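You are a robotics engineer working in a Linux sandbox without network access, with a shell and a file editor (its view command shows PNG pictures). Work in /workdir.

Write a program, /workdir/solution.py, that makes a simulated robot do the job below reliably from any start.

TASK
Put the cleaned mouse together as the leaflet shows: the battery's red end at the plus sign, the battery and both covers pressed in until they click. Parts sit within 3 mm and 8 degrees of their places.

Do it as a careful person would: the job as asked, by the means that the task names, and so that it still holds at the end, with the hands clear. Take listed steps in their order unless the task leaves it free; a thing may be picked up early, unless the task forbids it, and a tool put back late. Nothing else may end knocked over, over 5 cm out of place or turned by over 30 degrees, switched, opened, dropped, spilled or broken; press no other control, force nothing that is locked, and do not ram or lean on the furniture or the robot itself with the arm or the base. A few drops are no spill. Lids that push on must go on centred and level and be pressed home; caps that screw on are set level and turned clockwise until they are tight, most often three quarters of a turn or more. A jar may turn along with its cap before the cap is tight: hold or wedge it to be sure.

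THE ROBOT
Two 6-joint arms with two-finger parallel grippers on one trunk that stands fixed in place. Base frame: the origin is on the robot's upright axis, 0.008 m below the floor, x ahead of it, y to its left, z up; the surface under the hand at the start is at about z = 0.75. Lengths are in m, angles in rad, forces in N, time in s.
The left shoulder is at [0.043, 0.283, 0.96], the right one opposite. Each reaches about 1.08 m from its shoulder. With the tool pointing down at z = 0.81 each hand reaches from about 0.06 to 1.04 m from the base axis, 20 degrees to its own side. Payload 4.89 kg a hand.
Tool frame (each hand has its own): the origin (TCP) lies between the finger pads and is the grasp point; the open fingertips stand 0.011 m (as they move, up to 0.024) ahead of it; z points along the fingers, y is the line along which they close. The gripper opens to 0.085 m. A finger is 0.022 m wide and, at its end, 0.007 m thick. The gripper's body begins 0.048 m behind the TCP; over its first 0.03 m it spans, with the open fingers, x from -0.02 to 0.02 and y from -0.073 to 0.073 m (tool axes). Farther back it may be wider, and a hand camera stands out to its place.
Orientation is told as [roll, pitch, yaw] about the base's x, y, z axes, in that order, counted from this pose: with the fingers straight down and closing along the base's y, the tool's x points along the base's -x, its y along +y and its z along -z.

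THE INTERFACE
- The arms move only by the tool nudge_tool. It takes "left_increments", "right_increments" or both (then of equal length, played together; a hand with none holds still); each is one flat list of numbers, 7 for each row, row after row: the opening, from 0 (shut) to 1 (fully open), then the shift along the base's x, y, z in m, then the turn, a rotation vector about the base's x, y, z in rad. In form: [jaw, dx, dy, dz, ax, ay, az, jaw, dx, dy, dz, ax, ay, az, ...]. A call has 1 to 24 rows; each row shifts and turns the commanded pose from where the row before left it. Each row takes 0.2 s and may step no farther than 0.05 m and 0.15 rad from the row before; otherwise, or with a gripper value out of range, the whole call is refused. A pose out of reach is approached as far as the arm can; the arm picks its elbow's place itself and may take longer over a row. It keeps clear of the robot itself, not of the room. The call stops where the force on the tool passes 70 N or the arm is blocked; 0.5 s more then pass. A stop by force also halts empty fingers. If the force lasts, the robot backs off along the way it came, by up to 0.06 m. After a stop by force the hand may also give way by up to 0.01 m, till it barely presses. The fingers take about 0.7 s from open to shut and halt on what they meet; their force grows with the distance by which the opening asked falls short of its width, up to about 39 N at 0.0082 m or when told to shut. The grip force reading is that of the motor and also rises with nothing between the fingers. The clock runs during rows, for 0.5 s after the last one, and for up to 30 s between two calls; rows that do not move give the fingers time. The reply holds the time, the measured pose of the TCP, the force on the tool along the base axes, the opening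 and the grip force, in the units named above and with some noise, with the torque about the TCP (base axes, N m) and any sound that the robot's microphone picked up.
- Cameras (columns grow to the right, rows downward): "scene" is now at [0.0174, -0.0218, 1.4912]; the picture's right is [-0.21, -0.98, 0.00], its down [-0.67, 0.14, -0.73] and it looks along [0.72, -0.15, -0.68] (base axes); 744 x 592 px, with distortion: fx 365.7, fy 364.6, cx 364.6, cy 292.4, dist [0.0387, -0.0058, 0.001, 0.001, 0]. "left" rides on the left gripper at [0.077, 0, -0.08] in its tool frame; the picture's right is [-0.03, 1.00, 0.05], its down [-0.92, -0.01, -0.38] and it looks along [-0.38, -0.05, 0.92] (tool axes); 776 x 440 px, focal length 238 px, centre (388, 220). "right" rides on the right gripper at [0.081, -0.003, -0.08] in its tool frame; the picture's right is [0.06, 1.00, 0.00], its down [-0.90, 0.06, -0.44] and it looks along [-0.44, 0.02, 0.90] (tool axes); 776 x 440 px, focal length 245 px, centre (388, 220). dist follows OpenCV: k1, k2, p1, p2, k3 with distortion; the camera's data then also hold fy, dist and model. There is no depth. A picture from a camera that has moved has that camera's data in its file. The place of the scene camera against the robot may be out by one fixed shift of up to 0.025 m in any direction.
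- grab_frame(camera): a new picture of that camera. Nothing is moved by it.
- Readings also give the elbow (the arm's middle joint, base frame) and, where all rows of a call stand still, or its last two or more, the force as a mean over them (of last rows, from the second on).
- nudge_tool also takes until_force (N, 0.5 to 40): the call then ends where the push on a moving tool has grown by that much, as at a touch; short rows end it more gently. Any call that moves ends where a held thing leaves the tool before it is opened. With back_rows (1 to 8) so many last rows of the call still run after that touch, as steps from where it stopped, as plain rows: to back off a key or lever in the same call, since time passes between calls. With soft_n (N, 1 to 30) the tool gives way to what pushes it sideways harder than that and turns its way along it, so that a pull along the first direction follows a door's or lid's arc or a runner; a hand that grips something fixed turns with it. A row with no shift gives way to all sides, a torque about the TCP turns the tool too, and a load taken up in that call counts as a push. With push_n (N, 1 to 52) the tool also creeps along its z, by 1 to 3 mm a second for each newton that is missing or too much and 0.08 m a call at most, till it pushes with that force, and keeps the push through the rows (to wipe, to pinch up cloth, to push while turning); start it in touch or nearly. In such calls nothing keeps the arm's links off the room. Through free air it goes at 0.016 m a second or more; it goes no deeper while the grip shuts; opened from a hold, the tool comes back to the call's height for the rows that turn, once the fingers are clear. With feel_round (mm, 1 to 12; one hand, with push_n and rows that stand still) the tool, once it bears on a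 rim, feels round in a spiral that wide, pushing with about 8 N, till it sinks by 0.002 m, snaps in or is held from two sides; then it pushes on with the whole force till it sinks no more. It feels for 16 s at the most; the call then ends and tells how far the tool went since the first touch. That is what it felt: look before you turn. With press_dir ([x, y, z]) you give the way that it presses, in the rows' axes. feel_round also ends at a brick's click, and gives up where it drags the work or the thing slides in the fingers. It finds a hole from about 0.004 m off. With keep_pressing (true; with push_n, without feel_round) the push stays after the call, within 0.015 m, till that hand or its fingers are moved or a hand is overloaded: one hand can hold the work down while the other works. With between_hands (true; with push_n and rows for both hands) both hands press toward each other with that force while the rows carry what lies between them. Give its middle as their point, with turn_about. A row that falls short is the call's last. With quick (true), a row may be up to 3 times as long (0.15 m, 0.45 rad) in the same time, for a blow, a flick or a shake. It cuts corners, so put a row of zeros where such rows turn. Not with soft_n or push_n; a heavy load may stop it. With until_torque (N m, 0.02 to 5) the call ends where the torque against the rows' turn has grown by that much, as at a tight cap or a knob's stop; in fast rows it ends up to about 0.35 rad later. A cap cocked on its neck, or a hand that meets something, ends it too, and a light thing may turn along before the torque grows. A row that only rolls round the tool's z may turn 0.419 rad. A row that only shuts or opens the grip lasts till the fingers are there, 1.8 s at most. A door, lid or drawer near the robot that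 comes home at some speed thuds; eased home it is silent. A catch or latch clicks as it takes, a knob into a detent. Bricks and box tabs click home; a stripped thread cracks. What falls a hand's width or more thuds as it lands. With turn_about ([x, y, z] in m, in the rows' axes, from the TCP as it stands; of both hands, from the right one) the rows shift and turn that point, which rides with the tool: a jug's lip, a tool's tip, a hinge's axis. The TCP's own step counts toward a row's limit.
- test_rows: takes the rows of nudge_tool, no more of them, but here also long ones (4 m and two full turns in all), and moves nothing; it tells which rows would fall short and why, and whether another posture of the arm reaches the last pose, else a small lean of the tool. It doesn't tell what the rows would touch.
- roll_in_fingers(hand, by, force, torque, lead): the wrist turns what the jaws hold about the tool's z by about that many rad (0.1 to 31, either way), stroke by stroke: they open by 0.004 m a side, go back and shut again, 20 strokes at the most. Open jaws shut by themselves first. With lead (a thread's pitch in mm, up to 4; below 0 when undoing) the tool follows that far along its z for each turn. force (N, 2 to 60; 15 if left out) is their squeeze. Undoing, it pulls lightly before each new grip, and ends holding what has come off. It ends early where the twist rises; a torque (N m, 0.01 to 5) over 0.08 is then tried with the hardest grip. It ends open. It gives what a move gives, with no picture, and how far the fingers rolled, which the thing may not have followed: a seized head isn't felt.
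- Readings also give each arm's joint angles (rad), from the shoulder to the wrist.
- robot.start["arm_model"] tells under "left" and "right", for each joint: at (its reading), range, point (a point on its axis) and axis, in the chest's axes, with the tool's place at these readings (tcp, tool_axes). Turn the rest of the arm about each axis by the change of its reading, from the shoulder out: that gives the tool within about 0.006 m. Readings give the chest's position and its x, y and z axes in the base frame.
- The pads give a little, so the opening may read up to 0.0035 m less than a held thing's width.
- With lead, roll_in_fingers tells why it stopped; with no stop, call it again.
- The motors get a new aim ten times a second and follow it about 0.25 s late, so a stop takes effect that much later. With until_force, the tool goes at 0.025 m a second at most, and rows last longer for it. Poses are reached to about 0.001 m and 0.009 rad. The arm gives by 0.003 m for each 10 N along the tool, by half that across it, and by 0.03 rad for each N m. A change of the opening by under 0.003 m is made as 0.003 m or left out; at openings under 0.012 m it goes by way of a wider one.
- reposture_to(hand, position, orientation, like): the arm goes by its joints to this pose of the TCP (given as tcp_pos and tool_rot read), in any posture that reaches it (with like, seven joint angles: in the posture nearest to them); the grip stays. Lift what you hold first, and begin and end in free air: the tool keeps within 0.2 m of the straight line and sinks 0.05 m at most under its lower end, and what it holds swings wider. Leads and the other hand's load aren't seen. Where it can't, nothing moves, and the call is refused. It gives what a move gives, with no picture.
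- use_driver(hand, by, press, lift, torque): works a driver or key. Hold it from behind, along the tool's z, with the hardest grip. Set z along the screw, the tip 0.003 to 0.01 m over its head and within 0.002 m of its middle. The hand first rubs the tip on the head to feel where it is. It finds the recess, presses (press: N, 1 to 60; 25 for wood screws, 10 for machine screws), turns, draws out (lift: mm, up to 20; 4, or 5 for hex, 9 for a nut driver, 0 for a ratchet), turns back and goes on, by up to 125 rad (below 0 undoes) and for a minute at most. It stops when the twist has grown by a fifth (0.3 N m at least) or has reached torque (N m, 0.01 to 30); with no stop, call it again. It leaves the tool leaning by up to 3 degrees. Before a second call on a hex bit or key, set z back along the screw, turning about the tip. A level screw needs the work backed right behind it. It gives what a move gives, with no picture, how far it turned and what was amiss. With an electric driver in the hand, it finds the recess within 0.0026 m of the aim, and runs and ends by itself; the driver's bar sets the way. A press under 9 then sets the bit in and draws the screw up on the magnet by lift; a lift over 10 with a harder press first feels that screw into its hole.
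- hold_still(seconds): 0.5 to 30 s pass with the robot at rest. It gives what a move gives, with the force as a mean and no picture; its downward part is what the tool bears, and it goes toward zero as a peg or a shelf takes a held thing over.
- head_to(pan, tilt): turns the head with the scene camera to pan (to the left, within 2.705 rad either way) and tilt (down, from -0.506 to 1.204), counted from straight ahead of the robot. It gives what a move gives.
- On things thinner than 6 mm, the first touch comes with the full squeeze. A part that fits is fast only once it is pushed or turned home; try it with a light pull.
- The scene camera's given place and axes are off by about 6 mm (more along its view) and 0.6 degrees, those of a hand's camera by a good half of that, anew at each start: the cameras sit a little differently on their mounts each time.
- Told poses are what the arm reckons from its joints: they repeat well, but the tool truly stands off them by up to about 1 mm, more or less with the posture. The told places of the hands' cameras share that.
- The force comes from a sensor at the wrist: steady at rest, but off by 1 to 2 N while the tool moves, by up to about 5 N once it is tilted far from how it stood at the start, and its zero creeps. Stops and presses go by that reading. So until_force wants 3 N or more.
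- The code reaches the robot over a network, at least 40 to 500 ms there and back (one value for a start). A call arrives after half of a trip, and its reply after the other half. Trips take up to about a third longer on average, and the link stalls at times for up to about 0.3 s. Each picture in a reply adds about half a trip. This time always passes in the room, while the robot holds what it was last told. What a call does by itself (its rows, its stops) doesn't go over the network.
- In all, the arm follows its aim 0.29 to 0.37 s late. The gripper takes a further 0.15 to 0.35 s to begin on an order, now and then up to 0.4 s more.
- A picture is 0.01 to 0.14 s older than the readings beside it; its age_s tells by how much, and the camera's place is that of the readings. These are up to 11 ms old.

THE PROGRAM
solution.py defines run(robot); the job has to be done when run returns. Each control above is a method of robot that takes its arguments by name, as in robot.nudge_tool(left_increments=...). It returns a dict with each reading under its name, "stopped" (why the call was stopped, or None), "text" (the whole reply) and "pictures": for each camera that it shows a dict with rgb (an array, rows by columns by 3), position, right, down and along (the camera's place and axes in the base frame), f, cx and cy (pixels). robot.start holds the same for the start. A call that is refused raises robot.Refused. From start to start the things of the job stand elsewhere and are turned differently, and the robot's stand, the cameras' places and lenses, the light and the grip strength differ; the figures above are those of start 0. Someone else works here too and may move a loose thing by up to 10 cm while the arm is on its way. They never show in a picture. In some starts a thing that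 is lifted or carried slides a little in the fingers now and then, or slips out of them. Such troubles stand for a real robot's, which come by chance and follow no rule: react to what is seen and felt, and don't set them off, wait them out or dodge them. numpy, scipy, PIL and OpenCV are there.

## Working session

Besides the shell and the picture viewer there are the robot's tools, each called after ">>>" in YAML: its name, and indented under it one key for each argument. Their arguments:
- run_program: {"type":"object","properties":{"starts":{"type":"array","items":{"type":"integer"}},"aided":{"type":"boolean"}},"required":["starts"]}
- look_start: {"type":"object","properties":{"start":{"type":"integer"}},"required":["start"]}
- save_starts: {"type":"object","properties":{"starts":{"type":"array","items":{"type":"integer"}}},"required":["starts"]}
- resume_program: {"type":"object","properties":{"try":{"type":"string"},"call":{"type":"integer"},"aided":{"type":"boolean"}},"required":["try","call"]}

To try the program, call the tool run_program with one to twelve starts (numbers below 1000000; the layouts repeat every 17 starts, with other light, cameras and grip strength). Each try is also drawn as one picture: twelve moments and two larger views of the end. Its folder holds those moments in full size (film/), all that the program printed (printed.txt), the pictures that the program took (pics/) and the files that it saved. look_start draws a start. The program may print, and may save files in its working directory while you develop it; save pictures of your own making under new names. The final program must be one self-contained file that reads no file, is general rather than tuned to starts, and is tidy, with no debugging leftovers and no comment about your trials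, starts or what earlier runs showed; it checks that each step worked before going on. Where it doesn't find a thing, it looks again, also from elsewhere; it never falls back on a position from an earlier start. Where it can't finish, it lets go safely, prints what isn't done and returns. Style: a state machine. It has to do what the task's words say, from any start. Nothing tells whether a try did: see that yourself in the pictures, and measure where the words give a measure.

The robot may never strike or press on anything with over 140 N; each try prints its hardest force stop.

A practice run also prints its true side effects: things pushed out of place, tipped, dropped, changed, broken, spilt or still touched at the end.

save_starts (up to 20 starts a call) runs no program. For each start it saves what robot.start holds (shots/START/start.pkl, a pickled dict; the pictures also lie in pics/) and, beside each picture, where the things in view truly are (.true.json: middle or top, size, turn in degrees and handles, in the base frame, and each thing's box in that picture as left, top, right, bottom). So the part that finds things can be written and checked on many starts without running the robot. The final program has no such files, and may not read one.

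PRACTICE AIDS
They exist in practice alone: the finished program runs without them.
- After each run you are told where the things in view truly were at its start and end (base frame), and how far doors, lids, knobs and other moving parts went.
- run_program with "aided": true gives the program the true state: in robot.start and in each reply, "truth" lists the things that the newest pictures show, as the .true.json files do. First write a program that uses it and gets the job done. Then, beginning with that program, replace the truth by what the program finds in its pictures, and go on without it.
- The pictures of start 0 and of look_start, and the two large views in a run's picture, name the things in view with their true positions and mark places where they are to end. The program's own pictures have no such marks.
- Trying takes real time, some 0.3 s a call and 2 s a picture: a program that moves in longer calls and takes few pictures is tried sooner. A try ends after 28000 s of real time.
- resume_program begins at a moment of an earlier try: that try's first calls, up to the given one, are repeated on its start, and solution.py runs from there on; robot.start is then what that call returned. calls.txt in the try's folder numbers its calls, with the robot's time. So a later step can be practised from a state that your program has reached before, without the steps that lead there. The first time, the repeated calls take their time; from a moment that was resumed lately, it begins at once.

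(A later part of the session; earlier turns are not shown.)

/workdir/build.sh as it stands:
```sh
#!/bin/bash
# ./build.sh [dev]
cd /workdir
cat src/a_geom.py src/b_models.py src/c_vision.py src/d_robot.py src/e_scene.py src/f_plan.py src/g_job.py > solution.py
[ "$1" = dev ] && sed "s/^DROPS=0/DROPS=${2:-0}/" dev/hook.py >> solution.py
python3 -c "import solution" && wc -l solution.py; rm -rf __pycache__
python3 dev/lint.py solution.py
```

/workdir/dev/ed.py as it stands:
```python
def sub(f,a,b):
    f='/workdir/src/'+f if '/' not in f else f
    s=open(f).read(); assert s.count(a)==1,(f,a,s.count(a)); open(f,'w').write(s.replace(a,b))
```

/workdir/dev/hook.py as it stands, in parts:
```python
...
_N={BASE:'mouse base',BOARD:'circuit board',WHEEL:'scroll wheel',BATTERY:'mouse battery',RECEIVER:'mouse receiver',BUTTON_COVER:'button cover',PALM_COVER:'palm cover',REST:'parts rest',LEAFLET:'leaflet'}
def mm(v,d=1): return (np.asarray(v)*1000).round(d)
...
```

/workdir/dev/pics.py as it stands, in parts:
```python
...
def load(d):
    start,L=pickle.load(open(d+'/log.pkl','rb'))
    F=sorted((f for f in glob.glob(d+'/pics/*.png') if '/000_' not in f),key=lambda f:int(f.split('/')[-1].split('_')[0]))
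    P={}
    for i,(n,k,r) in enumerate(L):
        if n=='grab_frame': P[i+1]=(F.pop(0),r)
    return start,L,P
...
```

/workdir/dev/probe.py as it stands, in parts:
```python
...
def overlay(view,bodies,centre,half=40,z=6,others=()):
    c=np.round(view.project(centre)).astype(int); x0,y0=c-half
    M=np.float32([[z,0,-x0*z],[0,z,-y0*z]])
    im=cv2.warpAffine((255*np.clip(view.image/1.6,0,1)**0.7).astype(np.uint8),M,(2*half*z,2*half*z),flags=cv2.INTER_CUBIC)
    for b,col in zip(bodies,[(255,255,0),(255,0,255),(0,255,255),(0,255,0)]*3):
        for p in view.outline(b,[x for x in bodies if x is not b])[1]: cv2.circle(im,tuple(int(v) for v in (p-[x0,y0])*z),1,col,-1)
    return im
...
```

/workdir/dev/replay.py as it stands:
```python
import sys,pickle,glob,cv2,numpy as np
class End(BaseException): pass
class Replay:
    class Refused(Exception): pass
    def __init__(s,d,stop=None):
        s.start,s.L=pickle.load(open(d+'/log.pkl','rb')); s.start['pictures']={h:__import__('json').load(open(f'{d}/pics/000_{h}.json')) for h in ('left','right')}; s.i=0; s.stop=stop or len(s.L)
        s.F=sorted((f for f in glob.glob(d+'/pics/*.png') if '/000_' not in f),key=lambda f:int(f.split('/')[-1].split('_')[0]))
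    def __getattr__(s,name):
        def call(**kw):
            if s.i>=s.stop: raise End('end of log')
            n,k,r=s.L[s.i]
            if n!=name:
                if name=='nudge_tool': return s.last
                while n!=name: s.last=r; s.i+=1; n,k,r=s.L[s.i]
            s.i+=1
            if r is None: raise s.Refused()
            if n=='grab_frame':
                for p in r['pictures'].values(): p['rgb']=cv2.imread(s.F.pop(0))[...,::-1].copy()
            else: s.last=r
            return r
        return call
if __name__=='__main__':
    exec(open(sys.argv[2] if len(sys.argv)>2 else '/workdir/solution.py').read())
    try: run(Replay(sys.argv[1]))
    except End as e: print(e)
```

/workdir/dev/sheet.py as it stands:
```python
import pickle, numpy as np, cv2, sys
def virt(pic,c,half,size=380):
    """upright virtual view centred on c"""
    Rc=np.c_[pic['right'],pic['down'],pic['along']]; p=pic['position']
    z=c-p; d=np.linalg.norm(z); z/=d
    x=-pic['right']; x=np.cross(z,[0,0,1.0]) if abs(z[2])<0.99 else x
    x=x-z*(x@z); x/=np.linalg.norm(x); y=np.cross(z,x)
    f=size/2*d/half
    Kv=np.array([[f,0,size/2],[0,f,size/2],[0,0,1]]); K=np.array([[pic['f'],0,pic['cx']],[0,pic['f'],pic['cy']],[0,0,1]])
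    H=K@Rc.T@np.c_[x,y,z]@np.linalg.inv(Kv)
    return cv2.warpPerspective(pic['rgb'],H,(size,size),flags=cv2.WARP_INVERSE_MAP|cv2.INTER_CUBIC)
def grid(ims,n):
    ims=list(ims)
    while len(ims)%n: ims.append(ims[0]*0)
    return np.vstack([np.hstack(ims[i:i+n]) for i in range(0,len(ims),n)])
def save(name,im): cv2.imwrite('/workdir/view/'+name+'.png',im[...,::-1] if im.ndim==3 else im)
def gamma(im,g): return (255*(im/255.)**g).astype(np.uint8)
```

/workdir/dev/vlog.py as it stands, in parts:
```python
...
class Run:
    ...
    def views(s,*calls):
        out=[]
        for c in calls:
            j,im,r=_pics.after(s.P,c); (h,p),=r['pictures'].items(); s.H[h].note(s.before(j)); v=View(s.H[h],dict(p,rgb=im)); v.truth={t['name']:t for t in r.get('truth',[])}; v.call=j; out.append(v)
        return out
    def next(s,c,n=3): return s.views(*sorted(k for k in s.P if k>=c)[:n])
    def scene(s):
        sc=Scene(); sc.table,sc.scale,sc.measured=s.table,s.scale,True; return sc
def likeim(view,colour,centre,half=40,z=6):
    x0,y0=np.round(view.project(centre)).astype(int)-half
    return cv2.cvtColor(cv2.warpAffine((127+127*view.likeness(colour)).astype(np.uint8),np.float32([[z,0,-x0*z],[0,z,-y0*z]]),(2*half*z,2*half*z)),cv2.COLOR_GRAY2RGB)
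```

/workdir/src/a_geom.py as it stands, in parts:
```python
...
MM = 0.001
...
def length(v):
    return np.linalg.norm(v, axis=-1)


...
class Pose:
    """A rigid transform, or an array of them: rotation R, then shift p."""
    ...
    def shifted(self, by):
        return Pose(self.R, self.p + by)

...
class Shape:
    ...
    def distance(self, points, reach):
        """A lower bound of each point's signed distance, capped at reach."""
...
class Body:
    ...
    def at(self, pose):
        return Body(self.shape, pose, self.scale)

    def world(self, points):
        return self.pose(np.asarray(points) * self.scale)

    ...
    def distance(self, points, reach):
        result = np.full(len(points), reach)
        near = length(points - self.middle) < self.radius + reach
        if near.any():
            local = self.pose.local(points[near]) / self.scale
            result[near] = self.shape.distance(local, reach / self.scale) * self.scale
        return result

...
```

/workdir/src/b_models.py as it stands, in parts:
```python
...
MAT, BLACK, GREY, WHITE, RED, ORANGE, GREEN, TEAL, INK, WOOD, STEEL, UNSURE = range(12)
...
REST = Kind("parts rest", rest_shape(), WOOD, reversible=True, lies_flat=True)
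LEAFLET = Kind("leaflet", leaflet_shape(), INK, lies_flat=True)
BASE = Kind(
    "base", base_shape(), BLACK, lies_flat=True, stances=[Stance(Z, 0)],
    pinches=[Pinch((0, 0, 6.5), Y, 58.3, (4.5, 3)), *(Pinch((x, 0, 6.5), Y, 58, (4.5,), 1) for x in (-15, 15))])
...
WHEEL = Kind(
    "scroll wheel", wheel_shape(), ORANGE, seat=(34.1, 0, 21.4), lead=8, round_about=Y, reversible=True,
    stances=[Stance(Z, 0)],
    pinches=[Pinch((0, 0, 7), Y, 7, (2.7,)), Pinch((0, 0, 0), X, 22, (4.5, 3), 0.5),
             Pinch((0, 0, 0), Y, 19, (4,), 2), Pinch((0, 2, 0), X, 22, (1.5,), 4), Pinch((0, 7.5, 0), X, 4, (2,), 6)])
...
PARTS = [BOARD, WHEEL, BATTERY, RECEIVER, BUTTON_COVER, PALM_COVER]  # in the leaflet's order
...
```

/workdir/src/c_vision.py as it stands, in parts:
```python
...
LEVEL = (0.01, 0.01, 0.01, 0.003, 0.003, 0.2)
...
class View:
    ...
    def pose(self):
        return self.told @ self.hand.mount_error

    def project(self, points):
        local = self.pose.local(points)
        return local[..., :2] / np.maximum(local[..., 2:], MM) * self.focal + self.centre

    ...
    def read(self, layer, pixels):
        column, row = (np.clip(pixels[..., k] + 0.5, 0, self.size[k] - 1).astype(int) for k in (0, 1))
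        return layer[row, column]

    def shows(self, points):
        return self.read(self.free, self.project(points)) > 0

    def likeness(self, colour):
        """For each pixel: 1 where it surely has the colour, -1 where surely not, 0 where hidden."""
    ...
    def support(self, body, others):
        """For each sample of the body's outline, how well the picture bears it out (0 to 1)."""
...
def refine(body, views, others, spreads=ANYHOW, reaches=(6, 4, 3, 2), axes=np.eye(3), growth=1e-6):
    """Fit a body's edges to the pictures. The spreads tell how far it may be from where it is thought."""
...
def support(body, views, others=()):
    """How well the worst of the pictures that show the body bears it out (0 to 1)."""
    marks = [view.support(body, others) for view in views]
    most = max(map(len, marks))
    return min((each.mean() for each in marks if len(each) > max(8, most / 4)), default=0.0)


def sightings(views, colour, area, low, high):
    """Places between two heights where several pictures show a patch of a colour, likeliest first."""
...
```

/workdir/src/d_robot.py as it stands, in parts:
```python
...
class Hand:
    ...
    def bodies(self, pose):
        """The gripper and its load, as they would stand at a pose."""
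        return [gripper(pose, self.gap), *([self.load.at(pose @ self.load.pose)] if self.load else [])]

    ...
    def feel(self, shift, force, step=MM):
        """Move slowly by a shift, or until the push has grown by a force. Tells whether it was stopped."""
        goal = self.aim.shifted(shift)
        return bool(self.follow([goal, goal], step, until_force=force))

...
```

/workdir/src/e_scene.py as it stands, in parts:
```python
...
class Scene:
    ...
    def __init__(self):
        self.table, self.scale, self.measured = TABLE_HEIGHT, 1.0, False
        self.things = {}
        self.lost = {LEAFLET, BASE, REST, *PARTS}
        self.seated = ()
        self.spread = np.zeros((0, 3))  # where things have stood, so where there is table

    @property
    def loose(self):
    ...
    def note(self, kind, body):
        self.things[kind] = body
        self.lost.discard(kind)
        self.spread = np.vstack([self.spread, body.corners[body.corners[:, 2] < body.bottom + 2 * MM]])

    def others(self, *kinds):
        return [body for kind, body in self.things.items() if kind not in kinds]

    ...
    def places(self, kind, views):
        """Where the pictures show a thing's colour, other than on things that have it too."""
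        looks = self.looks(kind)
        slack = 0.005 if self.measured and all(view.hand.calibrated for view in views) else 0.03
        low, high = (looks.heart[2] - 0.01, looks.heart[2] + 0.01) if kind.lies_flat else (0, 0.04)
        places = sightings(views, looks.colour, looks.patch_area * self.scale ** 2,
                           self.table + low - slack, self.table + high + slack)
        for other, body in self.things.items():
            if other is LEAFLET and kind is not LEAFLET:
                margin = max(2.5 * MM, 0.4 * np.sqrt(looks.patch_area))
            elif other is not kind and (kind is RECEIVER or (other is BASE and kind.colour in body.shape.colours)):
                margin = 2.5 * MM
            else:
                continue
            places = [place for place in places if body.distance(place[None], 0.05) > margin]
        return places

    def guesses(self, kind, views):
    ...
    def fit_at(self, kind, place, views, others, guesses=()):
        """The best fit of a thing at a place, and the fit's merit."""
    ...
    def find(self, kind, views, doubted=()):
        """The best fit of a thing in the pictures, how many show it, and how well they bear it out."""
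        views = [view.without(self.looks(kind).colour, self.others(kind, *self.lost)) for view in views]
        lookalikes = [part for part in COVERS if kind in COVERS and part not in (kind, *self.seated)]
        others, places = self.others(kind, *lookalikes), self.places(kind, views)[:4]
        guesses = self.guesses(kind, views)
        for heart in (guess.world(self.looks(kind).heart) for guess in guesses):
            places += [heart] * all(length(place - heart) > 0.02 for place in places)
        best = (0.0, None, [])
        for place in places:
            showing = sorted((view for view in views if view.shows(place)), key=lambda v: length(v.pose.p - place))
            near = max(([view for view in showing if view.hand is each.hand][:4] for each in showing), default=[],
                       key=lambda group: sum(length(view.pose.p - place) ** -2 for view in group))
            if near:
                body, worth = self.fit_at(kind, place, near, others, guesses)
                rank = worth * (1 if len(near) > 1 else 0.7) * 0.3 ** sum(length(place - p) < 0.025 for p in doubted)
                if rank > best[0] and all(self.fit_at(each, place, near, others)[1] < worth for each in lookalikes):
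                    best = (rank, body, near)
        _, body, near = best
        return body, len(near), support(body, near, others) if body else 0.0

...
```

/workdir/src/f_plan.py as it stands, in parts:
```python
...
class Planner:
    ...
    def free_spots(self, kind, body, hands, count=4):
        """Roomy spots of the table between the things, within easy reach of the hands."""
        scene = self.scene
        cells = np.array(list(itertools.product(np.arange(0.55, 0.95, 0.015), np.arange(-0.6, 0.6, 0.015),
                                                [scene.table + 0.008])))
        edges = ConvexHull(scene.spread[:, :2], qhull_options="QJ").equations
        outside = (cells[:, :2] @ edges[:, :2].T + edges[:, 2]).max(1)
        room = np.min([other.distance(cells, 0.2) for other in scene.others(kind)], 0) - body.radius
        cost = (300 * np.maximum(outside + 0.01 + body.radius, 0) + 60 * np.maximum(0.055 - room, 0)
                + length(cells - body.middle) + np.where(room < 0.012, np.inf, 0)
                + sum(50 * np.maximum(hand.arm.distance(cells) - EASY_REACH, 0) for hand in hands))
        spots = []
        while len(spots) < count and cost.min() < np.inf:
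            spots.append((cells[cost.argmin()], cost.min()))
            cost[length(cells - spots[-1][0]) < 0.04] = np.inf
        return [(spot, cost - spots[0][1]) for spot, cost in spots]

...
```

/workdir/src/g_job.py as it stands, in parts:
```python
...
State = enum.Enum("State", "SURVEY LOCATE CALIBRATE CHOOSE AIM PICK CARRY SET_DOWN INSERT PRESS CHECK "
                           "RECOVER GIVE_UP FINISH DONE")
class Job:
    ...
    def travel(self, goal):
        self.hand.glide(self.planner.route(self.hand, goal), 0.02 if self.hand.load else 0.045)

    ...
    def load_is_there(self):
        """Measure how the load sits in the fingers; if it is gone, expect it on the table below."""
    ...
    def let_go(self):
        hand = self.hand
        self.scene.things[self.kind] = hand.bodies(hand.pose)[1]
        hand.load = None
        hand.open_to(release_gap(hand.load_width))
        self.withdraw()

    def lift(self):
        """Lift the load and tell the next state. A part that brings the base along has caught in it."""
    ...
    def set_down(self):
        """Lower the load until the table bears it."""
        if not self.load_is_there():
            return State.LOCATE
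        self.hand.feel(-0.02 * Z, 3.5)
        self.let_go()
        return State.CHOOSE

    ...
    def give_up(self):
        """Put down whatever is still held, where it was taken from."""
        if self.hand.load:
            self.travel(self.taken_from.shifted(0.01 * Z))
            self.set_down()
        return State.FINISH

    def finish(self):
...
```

View /workdir/runs/021_start140/film.png

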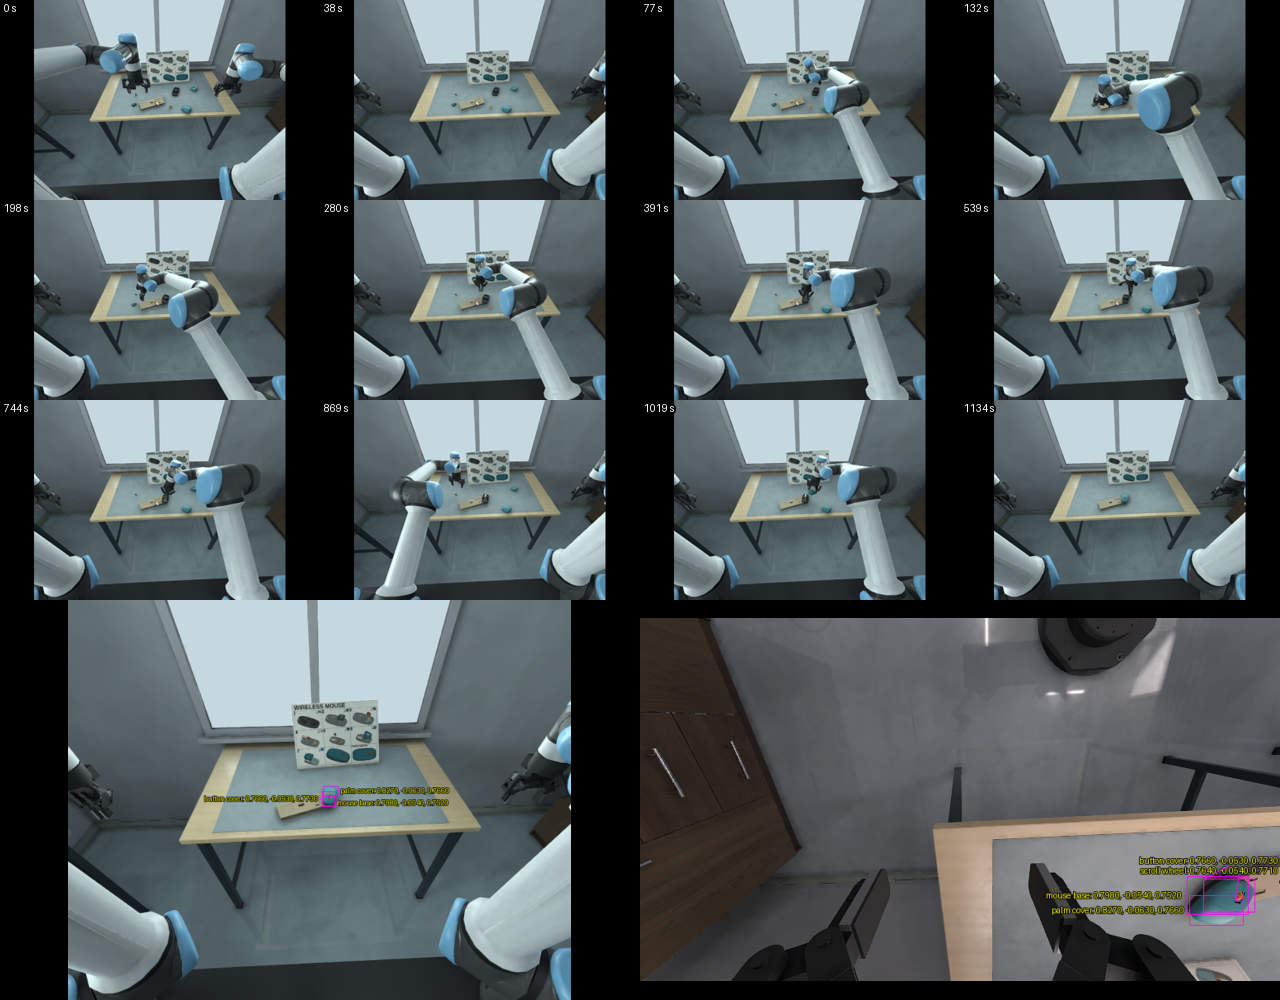

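```bash
cd /workdir && sed -n 1,17p runs/021_start140/printed.txt | cut -c1-130; for f in runs/0{17,18,20,21}*/printed.txt; do echo -n "$(echo $f | cut -c15-17):$(grep -m1 'find parts rest' $f | sed 's/.*n \([0-9]\) sup \([0-9.]*\).*/\2/') "; done; echo;  for f in runs/0{17,18,20,21}*/printed.txt; do awk -v f=$(echo $f | cut -c15-17) '/^CHOOSE/{c++} c==1 && /^    find/ && !/rest/ && (/none/ || /sup 0\.[0-4]/) {print f, $0} /^    plan/{exit}' $f; done
```

```text
SURVEY base left #0 t=0
    find leaflet [1153. -110.  876.] tilt 0 n 3 sup 0.57  1.6s
    find base [ 904. -170.  743.] tilt 0 n 4 sup 0.91  4.1s
LOCATE base right #19 t=38
    find base [ 896. -167.  744.] tilt 0 n 3 sup 0.89  2.2s
CALIBRATE base right #26 t=49
    mount [ 4.1 -4.2 -1.8 -5.4 -3.4 -0.6] scale 1.0688 table 0.7357 
CHOOSE base right #44 t=87
    find parts rest [ 925. -579.  747.] tilt 0 n 3 sup 0.42  0.8s
    find palm cover [ 670. -224.  750.] tilt 1 n 2 sup 0.93  2.5s
    find button cover [ 934. -348.  751.] tilt 2 n 4 sup 0.73  1.5s
    find circuit board [746. 216. 745.] tilt 3 n 3 sup 0.57  0.7s
    find scroll wheel [700. -97. 747.] tilt 2 n 3 sup 0.75  0.9s
    find battery [733.  17. 760.] tilt 2 n 3 sup 0.77  1.1s
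    find receiver [866. 211. 745.] tilt 2 n 4 sup 0.83  2.2s
    plan base right cost 5.1 REST w 62.3 open 82.3 tilt 0/0 tip [0.  0.  2.1] goal [790. -60. 736.] 0.1s
LOCATE base right #44 t=87
102:0.69 103:0.81 104:0.75 105:0.71 106:0.78 107:0.59 108:0.44 109:0.77 110:0.77 111:0.73 112:0.59 113:0.78 114:0.77 115:0.30 116:0.78 117:0.66 118:0.33 119:0.52 120:0.75 121:0.77 122:0.66 123:0.54 124:0.62 125:0.81 126:0.75 127:0.77 128:0.79 129:0.89 130:0.80 131:0.76 132:0.58 133:0.76 134:0.86 135:0.48 136:0.60 137:0.79 138:0.56 139:0.61 140:0.42 141:0.63 142:0.31 143:0.73 144:0.77 145:0.79 146:0.59 147:0.77 148:0.60 149:0.42 
119     find circuit board [763.  24. 757.] tilt 3 n 4 sup 0.44  1.1s
123     find circuit board [748. 218. 743.] tilt 1 n 4 sup 0.47  1.0s
129     find scroll wheel [ 807. -124.  757.] tilt 6 n 4 sup 0.43  0.7s
149     find scroll wheel none 0.6s
```

```bash
cd /workdir && cat dev/probe.py | head -50; cat dev/pics.py; ls shots | tr '\n' ' '; ls shots/4 shots/4/pics; head -c 600 shots/4/pics/*scene.true.json
```

```text
# exec'd by probes: RUN must be defined. gives overlay(), Replay, End, the run's solution in globals
import sys; sys.path.insert(0,'/workdir/dev')
from replay import Replay,End
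from sheet import grid,save
exec(compile(open(globals().get('SOL',RUN+'/solution.py')).read(),'sol','exec'))
def overlay(view,bodies,centre,half=40,z=6,others=()):
    c=np.round(view.project(centre)).astype(int); x0,y0=c-half
    M=np.float32([[z,0,-x0*z],[0,z,-y0*z]])
    im=cv2.warpAffine((255*np.clip(view.image/1.6,0,1)**0.7).astype(np.uint8),M,(2*half*z,2*half*z),flags=cv2.INTER_CUBIC)
    for b,col in zip(bodies,[(255,255,0),(255,0,255),(0,255,255),(0,255,0)]*3):
        for p in view.outline(b,[x for x in bodies if x is not b])[1]: cv2.circle(im,tuple(int(v) for v in (p-[x0,y0])*z),1,col,-1)
    return im
import io,contextlib
def go():
    buf=io.StringIO()
    try:
        with contextlib.redirect_stdout(buf): run(Replay(RUN))
    except End as e: pass
    if 'Traceback' in buf.getvalue(): print(buf.getvalue().rstrip()[-1500:])
def say(*a): print(*a,file=sys.stderr)
import sys,pickle,glob,cv2,numpy as np
sys.path.insert(0,'/workdir/dev')
from sheet import grid,save
def load(d):
    start,L=pickle.load(open(d+'/log.pkl','rb'))
    F=sorted((f for f in glob.glob(d+'/pics/*.png') if '/000_' not in f),key=lambda f:int(f.split('/')[-1].split('_')[0]))
    P={}
    for i,(n,k,r) in enumerate(L):
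        if n=='grab_frame': P[i+1]=(F.pop(0),r)
    return start,L,P
def after(P,i): 
    j=min(k for k in P if k>=i); return j,cv2.imread(P[j][0])[...,::-1].copy(),P[j][1]
if __name__=='__main__':
    # pics.py RUN name x0,y0,x1,y1,zoom,cols calls...
    _,L,P=load(sys.argv[1]); x0,y0,x1,y1,z,c=map(float,sys.argv[3].split(',')); ims=[]
    for a in sys.argv[4:]:
        j,im,r=after(P,int(a)); im=cv2.resize(im[int(y0):int(y1),int(x0):int(x1)],None,fx=z,fy=z,interpolation=cv2.INTER_CUBIC); cv2.putText(im,str(j),(5,18),0,0.6,(255,255,0),2); ims.append(im)
    save(sys.argv[2],grid(ims,int(c)))
0 1 10 11 12 13 14 15 16 17 18 19 2 20 21 22 23 24 25 26 27 28 29 3 30 31 32 33 34 37 4 5 54 6 7 8 9 shots/4:
pics
start.pkl

shots/4/pics:
000_left.json
000_left.png
000_left.true.json
000_right.json
000_right.png
000_right.true.json
000_scene.json
000_scene.png
000_scene.true.json
{"time_s": 0.0, "things": [{"name": "mouse base", "centre": [0.9, -0.166, 0.742], "size": [0.124, 0.062, 0.015], "yaw": 161.0, "tilt": 0, "foot_top_z": [0.735, 0.75], "box": [425, 291, 449, 319]}, {"name": "circuit board", "centre": [0.745, 0.218, 0.746], "size": [0.036, 0.038, 0.023], "yaw": -122.0, "tilt": 0, "foot_top_z": [0.734, 0.757], "box": [300, 330, 319, 345]}, {"name": "scroll wheel", "centre": [0.699, -0.096, 0.746], "size": [0.023, 0.02, 0.023], "yaw": 55.0, "tilt": 0, "foot_top_z": [0.734, 0.758], "box": [415, 346, 424, 354]}, {"name": "mouse receiver", "centre": [0.865, 0.214, 0.
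```

```bash
cd /workdir && cat > dev/surv.py <<'EOF'
# python3 dev/surv.py 'names' runs...   first-survey search vs. layout truth
exec(open('/workdir/dev/vlog.py').read())
import json,glob
def layout(n):
    T={}
    for s in (n%17,n%17+17):
        for f in glob.glob('/workdir/shots/%d/pics/*.true.json'%s): T.update({t['name']:t for t in json.load(open(f))['things']})
    return T
def first(d):
    R=Run(d); txt=R.txt; pre=txt[:txt.index('\nCHOOSE')]; h=re.findall(r'CALIBRATE base (\w+) #(\d+)',pre)[-1]
    for n,H in R.H.items():
        H.tints=[]
        if n!=h[0]: H.mount_error=Pose(); H.calibrated=False
    V=R.views(*sorted(R.P)[:8]); sc=R.scene()
    sc.note(LEAFLET,sc.find(LEAFLET,V)[0]); sc.note(BASE,sc.find(BASE,R.next(int(h[1])+1,4))[0])
    return R,V,sc,layout(int(d.split('start')[1]))
if __name__=='__main__':
  for d in sys.argv[2:]:
    R,V,sc,T=first(d); out=[]
    for k in [REST,*sorted(PARTS,key=lambda p:-p.patch_area)]:
        if sys.argv[1]!='all' and k.name[:3] not in sys.argv[1]: continue
        b,n,s=sc.find(k,V)
        if b and s>0.3: sc.note(k,b)
        t=T.get(_N[k]); e=length(b.middle-t['centre'])*1000 if b and t else -1
        if sys.argv[1]!='all' or e>12 or s<0.45: out.append('%s n%d %.2f e%.0f%s'%(k.name[:4],n,s,e,'!!' if e>20 or s<=0.3 else ''))
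    print(d.split('start')[1],*out,end=' | ',flush=True)
EOF
export OMP_NUM_THREADS=1 OPENBLAS_NUM_THREADS=1; (python3 dev/surv.py par runs/01[78]* > /tmp/a.txt 2>&1 & python3 dev/surv.py par runs/02[01]* > /tmp/b.txt 2>&1; wait); cat /tmp/a.txt /tmp/b.txt | sed 's/part //g'
```

```text
102 n4 0.69 e9 | 103 n3 0.81 e1 | 104 n4 0.75 e1 | 105 n4 0.71 e1 | 106 n4 0.78 e6 | 107 n4 0.59 e5 | 108 n4 0.44 e6 | 109 n2 0.77 e2 | 110 n4 0.77 e-1 | 111 n2 0.73 e1 | 112 n4 0.59 e1 | 113 n2 0.78 e1 | 114 n2 0.77 e1 | 115 n4 0.30 e6 | 116 n4 0.79 e8 | 117 n4 0.66 e1 | 118 n4 0.33 e7 | 119 n4 0.52 e7 | 120 n4 0.75 e1 | 121 n4 0.77 e5 | 122 n4 0.66 e1 | 123 n3 0.54 e4 | 124 n4 0.62 e3 | 125 n4 0.81 e2 | 126 n2 0.73 e5 | 127 n4 0.77 e-1 | 128 n2 0.78 e2 | 129 n4 0.89 e1 | 130 n2 0.81 e1 | 131 n2 0.75 e1 | 132 n4 0.57 e2 | 133 n4 0.76 e6 | 134 n4 0.86 e1 | 135 n4 0.49 e8 | 136 n4 0.60 e6 | 137 n4 0.79 e1 | 138 n4 0.56 e5 | 139 n4 0.61 e2 | 140 n4 0.44 e2 | 141 n4 0.63 e5 | 142 n4 0.31 e4 | 143 n2 0.73 e5 | 144 n4 0.77 e-1 | 145 n2 0.79 e1 | 146 n4 0.59 e2 | 147 n2 0.77 e1 | 148 n2 0.60 e1 | 149 n4 0.39 e2 | 
```

```bash
cd /workdir && cat > /tmp/t.py <<'EOF'
__name__='x'
exec(open('/workdir/dev/surv.py').read())
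ims=[]
for d in ('runs/021_start140','runs/018_start115','runs/021_start142'):
    R,V,sc,T=first(d); b,n,s=sc.find(REST,V); c=b.middle
    P=sc.places(REST,V); print(d,[mm(p,0) for p in P] if 0 else np.round(P,2).tolist())
    near=sorted((v for v in V if v.shows(c)),key=lambda v:length(v.pose.p-c))[:3]
    print([(v.hand.name,v.hand.calibrated,round(float(v.support(b,[]).mean()),2)) for v in near])
    for v in near: ims.append(overlay(v,[b],c,80,2))
    ims.append(likeim(near[0],WOOD,c,80,2))
save('rest',grid(ims,4))
EOF
python3 /tmp/t.py
```

```text
runs/021_start140 [[0.76, 0.07, 0.74], [0.62, -0.02, 0.75], [0.93, -0.52, 0.77], [0.9, 0.42, 0.77]]
[('left', False, 0.44), ('left', False, 0.54), ('right', True, 0.35)]
runs/018_start115 [[0.82, -0.01, 0.76], [0.6, -0.11, 0.76]]
[('left', False, 0.58), ('right', True, 0.57), ('left', False, 0.81)]
runs/021_start142 [[0.91, 0.3, 0.74], [0.88, 0.54, 0.75]]
[('left', True, 0.44), ('left', True, 0.31), ('left', True, 0.89)]
```

View /workdir/view/rest.png

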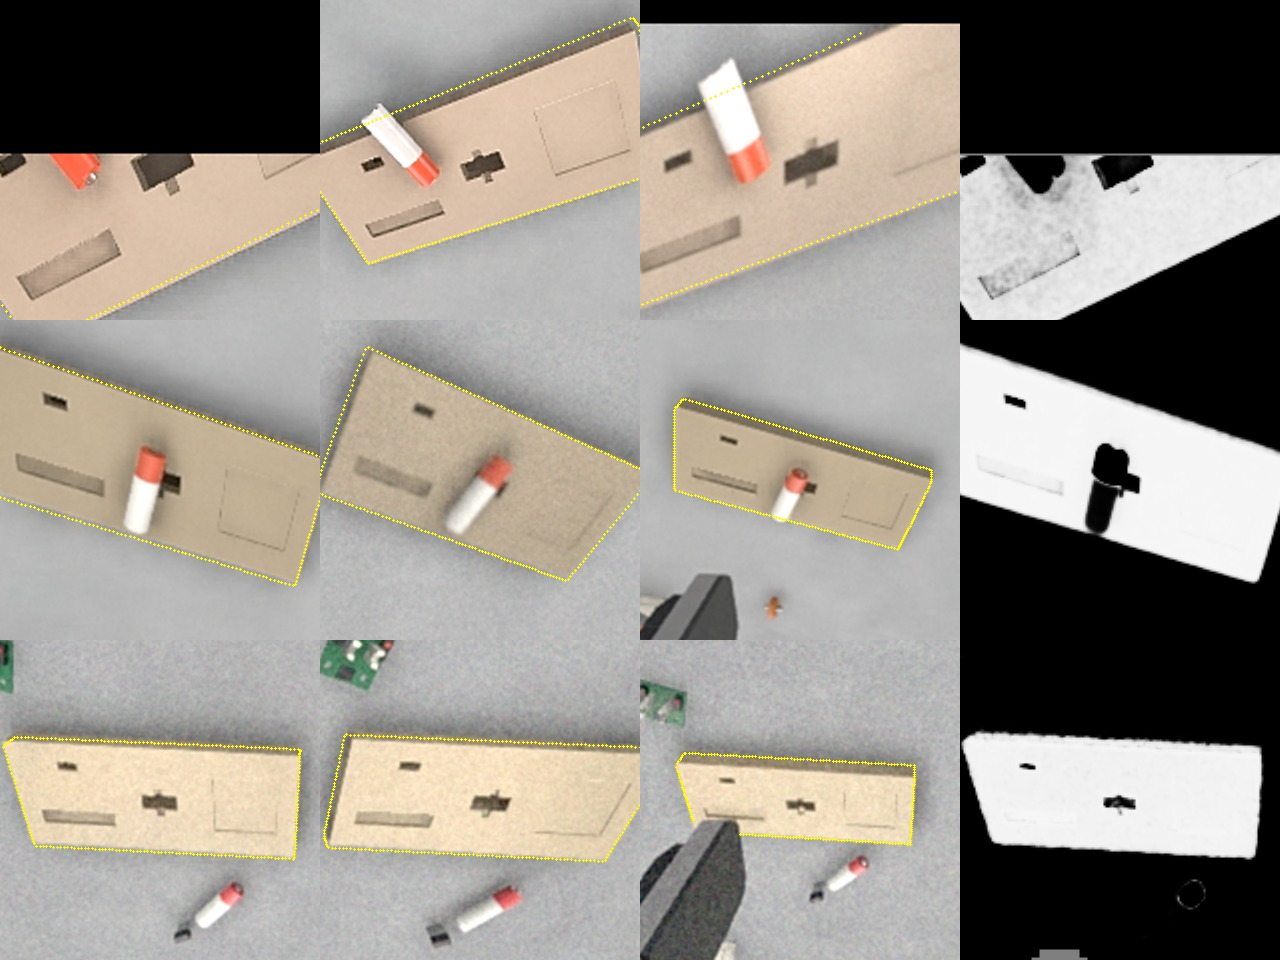

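```bash
cd /workdir && cat > /tmp/t.py <<'EOF'
import json,glob
for n in range(17):
    T={}
    for s in (n,n+17):
        for f in glob.glob('/workdir/shots/%d/pics/*.true.json'%s): T.update({t['name']:t for t in json.load(open(f))['things']})
    print(n,T['mouse base']['size'],T.get('parts rest',{}).get('size'),T.get('leaflet',{}).get('size'))
EOF
python3 /tmp/t.py
```

```text
0 [0.11, 0.055, 0.014] [0.185, 0.076, 0.015] None
1 [0.117, 0.059, 0.015] [0.198, 0.081, 0.016] None
2 [0.117, 0.058, 0.015] [0.198, 0.081, 0.016] None
3 [0.124, 0.062, 0.016] [0.21, 0.086, 0.017] None
4 [0.124, 0.062, 0.015] [0.209, 0.085, 0.017] None
5 [0.108, 0.054, 0.013] [0.182, 0.074, 0.015] None
6 [0.116, 0.058, 0.014] [0.195, 0.08, 0.016] None
7 [0.126, 0.063, 0.016] [0.212, 0.087, 0.017] None
8 [0.112, 0.056, 0.014] None None
9 [0.117, 0.058, 0.015] [0.197, 0.081, 0.016] None
10 [0.117, 0.058, 0.015] [0.197, 0.081, 0.016] None
11 [0.12, 0.06, 0.015] [0.203, 0.083, 0.017] None
12 [0.11, 0.055, 0.014] [0.185, 0.076, 0.015] None
13 [0.115, 0.057, 0.014] [0.194, 0.079, 0.016] None
14 [0.118, 0.059, 0.015] [0.2, 0.082, 0.016] None
15 [0.121, 0.061, 0.015] [0.205, 0.084, 0.017] None
16 [0.123, 0.062, 0.015] [0.208, 0.085, 0.017] None
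```

```bash
cd /workdir && cat > /tmp/t.py <<'EOF'
__name__='x'
exec(open('/workdir/dev/surv.py').read())
ims=[]
for d in ('runs/021_start140','runs/018_start115','runs/021_start142','runs/018_start118','runs/021_start149'):
    R,V,sc,T=first(d); b,n,s=sc.find(REST,V); c=b.middle; t=T['parts rest']
    sh=sorted((v for v in V if v.shows(c)),key=lambda v:length(v.pose.p-c))
    for h in ('left','right'):
        near=[v for v in sh if v.hand.name==h]; f=b
        if not near: continue
        for it in range(3):
            if it!=1: print(d[-3:],h,near[0].hand.calibrated,mm(f.middle-t['centre']),[round(float(v.support(f,[]).mean()),2) for v in near],[v.call for v in near])
            f=refine(f,near,[],LEVEL,(8,8,6,4,3,2))
EOF
python3 /tmp/t.py
```

```text
140 left False [-1.1  0.1  1.5] [0.44, 0.54, 0.9, 0.85] [16, 14, 18, 12]
140 left False [-1.1  0.1  1.5] [0.44, 0.54, 0.9, 0.85] [16, 14, 18, 12]
140 right True [-1.1  0.1  1.5] [0.35, 0.44, 0.69] [7, 5, 3]
140 right True [ 1.5  0.6 -0.7] [0.76, 0.77, 0.74] [7, 5, 3]
115 left False [ 0.3 -2.1  5.5] [0.58, 0.81, 0.3, 0.66] [16, 14, 18, 12]
115 left False [ 0.5 -2.1  5.6] [0.6, 0.77, 0.27, 0.7] [16, 14, 18, 12]
115 right True [ 0.3 -2.1  5.5] [0.57, 0.24, 0.63, 0.51] [7, 5, 9, 3]
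115 right True [1.1 1.7 1.3] [0.92, 0.69, 0.84, 0.64] [7, 5, 9, 3]
142 left True [ 3.7 -0.6 -1.2] [0.44, 0.31, 0.89, 0.68] [18, 16, 12, 14]
142 left True [ 5.7 -0.6 -1.7] [0.49, 0.37, 0.7, 0.48] [18, 16, 12, 14]
142 right False [ 3.7 -0.6 -1.2] [0.41, 0.48] [7, 5]
142 right False [ 7.4 24.  -3.2] [0.43, 0.69] [7, 5]
118 left False [ 5.1  0.9 -5. ] [0.33, 0.73, 0.57, 0.8] [16, 18, 14, 12]
118 left False [ 5.2  1.  -4.9] [0.33, 0.74, 0.55, 0.81] [16, 18, 14, 12]
118 right True [ 5.1  0.9 -5. ] [0.41, 0.3, 0.09, 0.08] [7, 5, 9, 3]
118 right True [ 4.1  5.  -0.3] [0.4, 0.7, 0.71, 0.77] [7, 5, 9, 3]
149 left False [ 1.4 -0.8  0.4] [0.51, 0.93, 0.39, 0.72] [16, 14, 18, 12]
149 left False [ 2.2 -1.1 -0.1] [0.58, 0.88, 0.27, 0.74] [16, 14, 18, 12]
149 right True [ 1.4 -0.8  0.4] [0.29, 0.48, 0.51] [7, 5, 3]
149 right True [ 0.7  1.8 -0.8] [0.93, 0.92, 0.66] [7, 5, 3]
```

```bash
cd /workdir && cat > /tmp/t.py <<'EOF'
__name__='x'
exec(open('/workdir/dev/surv.py').read())
for d in sys.argv[1:]:
    R,V,sc,T=first(d); o=sc.others(REST); out=[]
    for place in sc.places(REST,V)[:4]:
        showing = sorted((view for view in V if view.shows(place)), key=lambda v: length(v.pose.p - place))
        near = max(([view for view in showing if view.hand is each.hand][:4] for each in showing), default=[],key=lambda group: sum(length(view.pose.p - place) ** -2 for view in group))
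        if not near: continue
        b,w=sc.fit_at(REST,place,near,o)
        band=b.world(np.array([(x,y,16) for x in (-115,115) for y in (-25,0,25)]+[(x,y,16) for y in (-60,60) for x in (-60,0,60)])*MM)
        sp=np.mean(sum(v.read(v.likeness(WOOD),v.project(band)) for v in near)>0)
        ok='parts rest' not in T or length(b.middle-T['parts rest']['centre'])<0.02
        if ok or w>0.025: out.append('%s%.0f/%.0f'%('*' if ok else '',w*1000,sp*12))
    print(d[-3:],*out,end=' | ',flush=True)
EOF
export OMP_NUM_THREADS=1 OPENBLAS_NUM_THREADS=1; (python3 /tmp/t.py runs/01[78]* > /tmp/a.txt 2>&1 & python3 /tmp/t.py runs/02[01]* > /tmp/b.txt 2>&1; wait); cat /tmp/a.txt /tmp/b.txt
```

```text
102 *92/0 | 103 *103/0 65/3 | 104 *99/0 | 105 *70/0 50/9 | 106 *93/0 | 107 *86/0 37/2 47/6 | 108 *60/0 | 109 *95/1 28/1 47/6 57/6 | 110 *86/0 *24/9 *19/1 *28/4 | 111 *105/0 48/6 91/3 51/7 | 112 *88/0 | 113 *102/0 38/3 | 114 *97/0 33/5 37/8 | 115 *65/0 | 116 *96/0 31/8 26/3 | 117 *105/0 49/2 59/6 49/6 | 118 *68/0 33/6 42/3 | 119 *80/0 35/6 | 120 *106/0 70/3 | 121 *102/0 | 122 *83/0 50/9 | 123 *79/0 50/6 59/6 | 124 *87/0 40/0 27/2 | 125 *103/0 | 126 *100/1 57/6 | 127 *85/0 *6/6 *9/2 *69/3 | 128 *108/1 53/5 27/6 | 129 *111/0 | 130 *110/0 44/3 | 131 *93/0 65/3 34/1 | 132 *74/0 | 133 *95/0 | 134 *117/0 63/9 34/2 94/3 | 135 *76/0 61/6 56/3 38/6 | 136 *92/0 | 137 *111/0 41/1 84/3 | 138 *97/0 57/3 | 139 *83/0 56/9 47/6 | 140 *62/0 59/6 45/7 | 141 *88/0 | 142 *65/0 34/7 | 143 *96/1 41/2 63/6 | 144 *83/0 *2/3 *0/0 *0/3 | 145 *113/0 26/7 40/1 76/5 | 146 *99/0 34/2 | 147 *110/0 *65/0 41/1 | 148 *89/0 33/9 | 149 *59/0 | 
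```

```bash
cd /workdir && cat > /tmp/e.py <<'EOF'
exec(open('/workdir/dev/ed.py').read())
f='g_job.py'
sub(f,'''        """Lower the load until the table bears it."""
        if not self.load_is_there():
            return State.LOCATE
        self.hand.feel(-0.02 * Z, 3.5)
''','''        """Lower the load until the table bears it. If something else does, try another spot."""
        if not self.load_is_there():
            return State.LOCATE
        self.hand.feel(-0.02 * Z, 3.5)
        if self.hand.bodies(self.hand.pose)[1].bottom > self.scene.table + 6 * MM and len(self.scene.taken_spots) < 3:
            self.scene.taken_spots.append(self.hand.load.at(self.plan.goal))
            return self.lift()
''')
sub(f,'''            self.travel(self.taken_from.shifted(0.01 * Z))
            self.set_down()
''','''            self.travel(self.taken_from.shifted(0.01 * Z))
            self.hand.feel(-0.02 * Z, 3.5)
            self.let_go()
''')
sub('e_scene.py','''so where there is table
''','''so where there is table
        self.taken_spots = []  # where something unseen was in the way of a load
''')
sub('f_plan.py','''for other in scene.others(kind)], 0) - body.radius''','''for other in scene.others(kind) + scene.taken_spots], 0) - body.radius''')
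sub('e_scene.py','''            places = [place for place in places if body.distance(place[None], 0.05) > margin]
        return places
''','''            places = [place for place in places if body.distance(place[None], 0.05) > margin]
        return places[:1 if kind is REST else 4]  # a stretch of the table's wooden border can pass for the rest
''')
sub('e_scene.py',"self.places(kind, views)[:4]","self.places(kind, views)")
EOF
python3 /tmp/e.py; ./build.sh dev; show(){ awk -v a="$2" -v b="$3" '$0~a{p=1} $0~b{if(p&&n++>0)exit} p' runs/$1/printed.txt | grep -E "plan|load|still|height|MOVED|find scroll|inspect (circ|scr)" | cut -c1-120; echo; }; show 021_start139 "^LOCATE scroll" "^CHOOSE battery|^LOCATE batt"| head -28; show 021_start143 "^LOCATE scroll" "^CHOOSE battery|^LOCATE batt" | head -9;  grep -A30 "^PICK palm" runs/021_start142/printed.txt | grep -E "plan|load|still|height" | cut -c1-120; grep "find scroll" runs/021_start149/printed.txt
```

```text
1993 solution.py
    find scroll wheel [859. 141. 749.] tilt 1 n 3 sup 0.93  0.5s
    plan scroll wheel left cost 0.4 SEAT w 7.5 open 27.5 tilt 3/1 tip [0.  0.  4.6] goal [768. 139. 760.] 0.2s
    inspect circuit board sup 0.82 [0.1 0.  0.1] ang 0.1 seat 
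    load sup 0.95 d [ 0.   0.1  0.4 -0.1 -0.   0.2] gap 6.4 
    plan scroll wheel left cost 0.1 SEAT w 7.5 open 6.4 tilt 3/0 tip [ 0.4 -0.1  5.2] goal [768. 139. 760.] 0.0s
    load sup 0.94 d [ 0.   0.1  0.2 -0.1  0.   0.2] gap 6.4 
    still base n 677 sup 0.88 [-0.18  0.06  0.  ]
    height 3.0
    load sup 0.89 d [ 0.   0.   0.1 -0.1  0.  -0. ] gap 6.4 
    inspect circuit board sup 0.85 [-0.1  0.   0.1] ang 0.3 seat 
    plan scroll wheel left cost 0.1 SEAT w 7.5 open 6.4 tilt 0/0 tip [ 0.5 -0.2  5.5] goal [768. 139. 760.] 0.0s
    load sup 0.97 d [ 0.  -0.1 -0.  -0.   0.  -0.4] gap 6.4 
    still base n 671 sup 0.89 [ 0.02 -0.09  0.  ]
    height 3.0
    load sup 0.89 d [ 0.  -0.1  0.1  0.   0.  -0.3] gap 6.4 
    inspect circuit board sup 0.86 [-0.1  0.   0.2] ang 0.4 seat 
    plan scroll wheel left cost 0.2 SEAT w 7.5 open 6.4 tilt 1/1 tip [0.5 0.  5.5] goal [768. 139. 760.] 0.0s
    load sup 0.94 d [ 0.   0.1 -0.1 -0.1  0.   0.1] gap 6.4 
    still base n 678 sup 0.90 [-0.12  0.1  -0.01]
    height 2.6
    load sup 0.88 d [ 0.   0.  -0.  -0.1  0.   0. ] gap 6.4 
    inspect circuit board sup 0.83 [ 0.  -0.   0.2] ang 0.3 seat 
    plan scroll wheel left cost 0.2 SEAT w 7.5 open 6.4 tilt 1/1 tip [ 0.6 -0.1  5.4] goal [768. 139. 760.] 0.0s
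    load sup 0.94 d [ 0.  -0.  -0.1 -0.   0.  -0.1] gap 6.4 
    still base n 674 sup 0.90 [-0.37  0.2  -0.  ]
    height -0.7
    inspect circuit board sup 0.84 [-0.2 -0.1  0.2] ang 0.4 seat 
    inspect scroll wheel sup 0.81 [-0.4 -0.5  0.3] ang 0.5 seat 
    find scroll wheel [784. -21. 751.] tilt 1 n 1 sup 0.96  0.7s
    find scroll wheel [784. -21. 751.] tilt 0 n 3 sup 0.90  1.0s
    plan scroll wheel right cost 0.4 SEAT w 7.6 open 27.6 tilt 4/0 tip [0.  0.  4.7] goal [715. -59. 762.] 0.2s
    load sup 0.94 d [-0.   0.4 -0.  -0.2 -0.   0.6] gap 6.2 
    plan scroll wheel right cost 0.2 SEAT w 7.6 open 6.2 tilt 4/0 tip [-0.   0.4  4.4] goal [715. -59. 762.] 0.0s
    load sup 0.95 d [ 1.   0.3 -1.5 -0.2 67.1  0.3] gap 6.2 
    still base n 352 sup 0.86 [ 0.42  0.05 -0.  ]
    plan scroll wheel right cost 5.2 REST w 7.6 open 6.2 tilt 0/4 tip [-1.2  0.6  2.9] goal [655.  75. 750.] 0.1s
    load sup 0.92 d [-0.  -0.2  0.1  0.4  0.1 -0.9] gap 6.2 
    load sup 0.80 d [-0.7 -0.  -0.3  0.5  6.2 -0.1] gap 55.8 
    plan palm cover right cost 1.4 SEAT w 57.4 open 55.8 tilt 7/8 tip [-11.7   0.    2.9] goal [834.  75. 745.] 0.0s
    load sup 0.85 d [-0.   0.  -0.5  0.7 -4.9 -3. ] gap 57.5 
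    still base n 58 sup 0.93 [ 0.03  0.08 -0.  ]
    height 4.6
    load sup 0.86 d [-0.   0.  -0.   0.9 -2.5 -0.9] gap 57.5 
    plan palm cover right cost 1.4 SEAT w 57.4 open 57.5 tilt 29/7 tip [-11.7   0.    2.4] goal [835.  75. 746.] 0.0s
    load sup 0.87 d [-0.1 -0.   0.   0.9 -2.8 -0.7] gap 57.5 
    still base n 58 sup 0.89 [-0.09  0.11 -0.  ]
    height 1.2
    height -1.2
    find scroll wheel none 0.6s
    find scroll wheel none 0.7s
    find scroll wheel none 0.5s
    find scroll wheel [994. -42. 757.] tilt 1 n 4 sup 0.76  0.7s
    find scroll wheel [993. -41. 757.] tilt 1 n 3 sup 0.89  0.5s
```

```bash
cd /workdir && python3 - <<'EOF'
import glob,re,numpy as np,collections
v=collections.defaultdict(list)
for f in glob.glob('runs/0[12][0-9]_start1??/printed.txt'):
    w=collections.defaultdict(list)
    for m in re.finditer(r'inspect (.*) sup (\S+) \[(.*?)\] ang (\S+)',open(f).read()): w[m[1]].append(np.array(m[3].split(),float))
    for k in w: v[k].append(np.median(w[k],0))
for k,a in v.items(): print(k,np.mean(a,0).round(2),np.std(a,0).round(2))
EOF
head -3 runs/021_start149/printed.txt; cat > /tmp/t.py <<'EOF'
__name__='x'
exec(open('/workdir/dev/surv.py').read())
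R,V,sc,T=first('runs/021_start149'); c=np.array(T['scroll wheel']['centre']); L=sc.things[LEAFLET]
print(L.distance(c[None],0.2),L.scale,L.pose.p, np.round(sightings(V,ORANGE,WHEEL.patch_area,sc.table-0.03,sc.table+0.07),3))
ims=[]
for v in V:
    if v.shows(c): ims+= [overlay(v,[L],c,80,2)]
save('t',grid(ims[:4],4))
EOF
python3 /tmp/t.py; grep -A6 "^def in_front" src/*.py
```

```text
circuit board [-0.06 -0.    0.33] [0.11 0.13 0.19]
scroll wheel [-0.2  -0.04  0.27] [0.28 0.24 0.17]
battery [ 0.56 -0.01  0.43] [0.21 0.07 0.27]
button cover [-0.05 -0.01  0.05] [0.08 0.04 0.05]
palm cover [ 0.07  0.   -0.02] [0.19 0.08 0.09]
SURVEY base left #0 t=0
    find leaflet [1074. -325.  875.] tilt 0 n 3 sup 0.63  1.7s
    find base [ 829. -322.  755.] tilt 0 n 4 sup 0.84  3.2s
[0.07342394] 0.9390787123986157 [ 0.9859731  -0.31457226  0.74864454] [[ 0.99  -0.042  0.763]
 [ 0.987 -0.476  0.789]
 [ 1.002 -0.348  0.794]]
src/a_geom.py:def in_front(points, margin=0.0):
src/a_geom.py-    """Whether points lie over the stretch of table that the arms can work on."""
src/a_geom.py-    return (np.abs(points[..., :2] - [0.82, 0]) < np.add([0.34, 0.75], margin)).all(-1)
src/a_geom.py-
src/a_geom.py-
src/a_geom.py-class Pose:
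src/a_geom.py-    """A rigid transform, or an array of them: rotation R, then shift p."""
```

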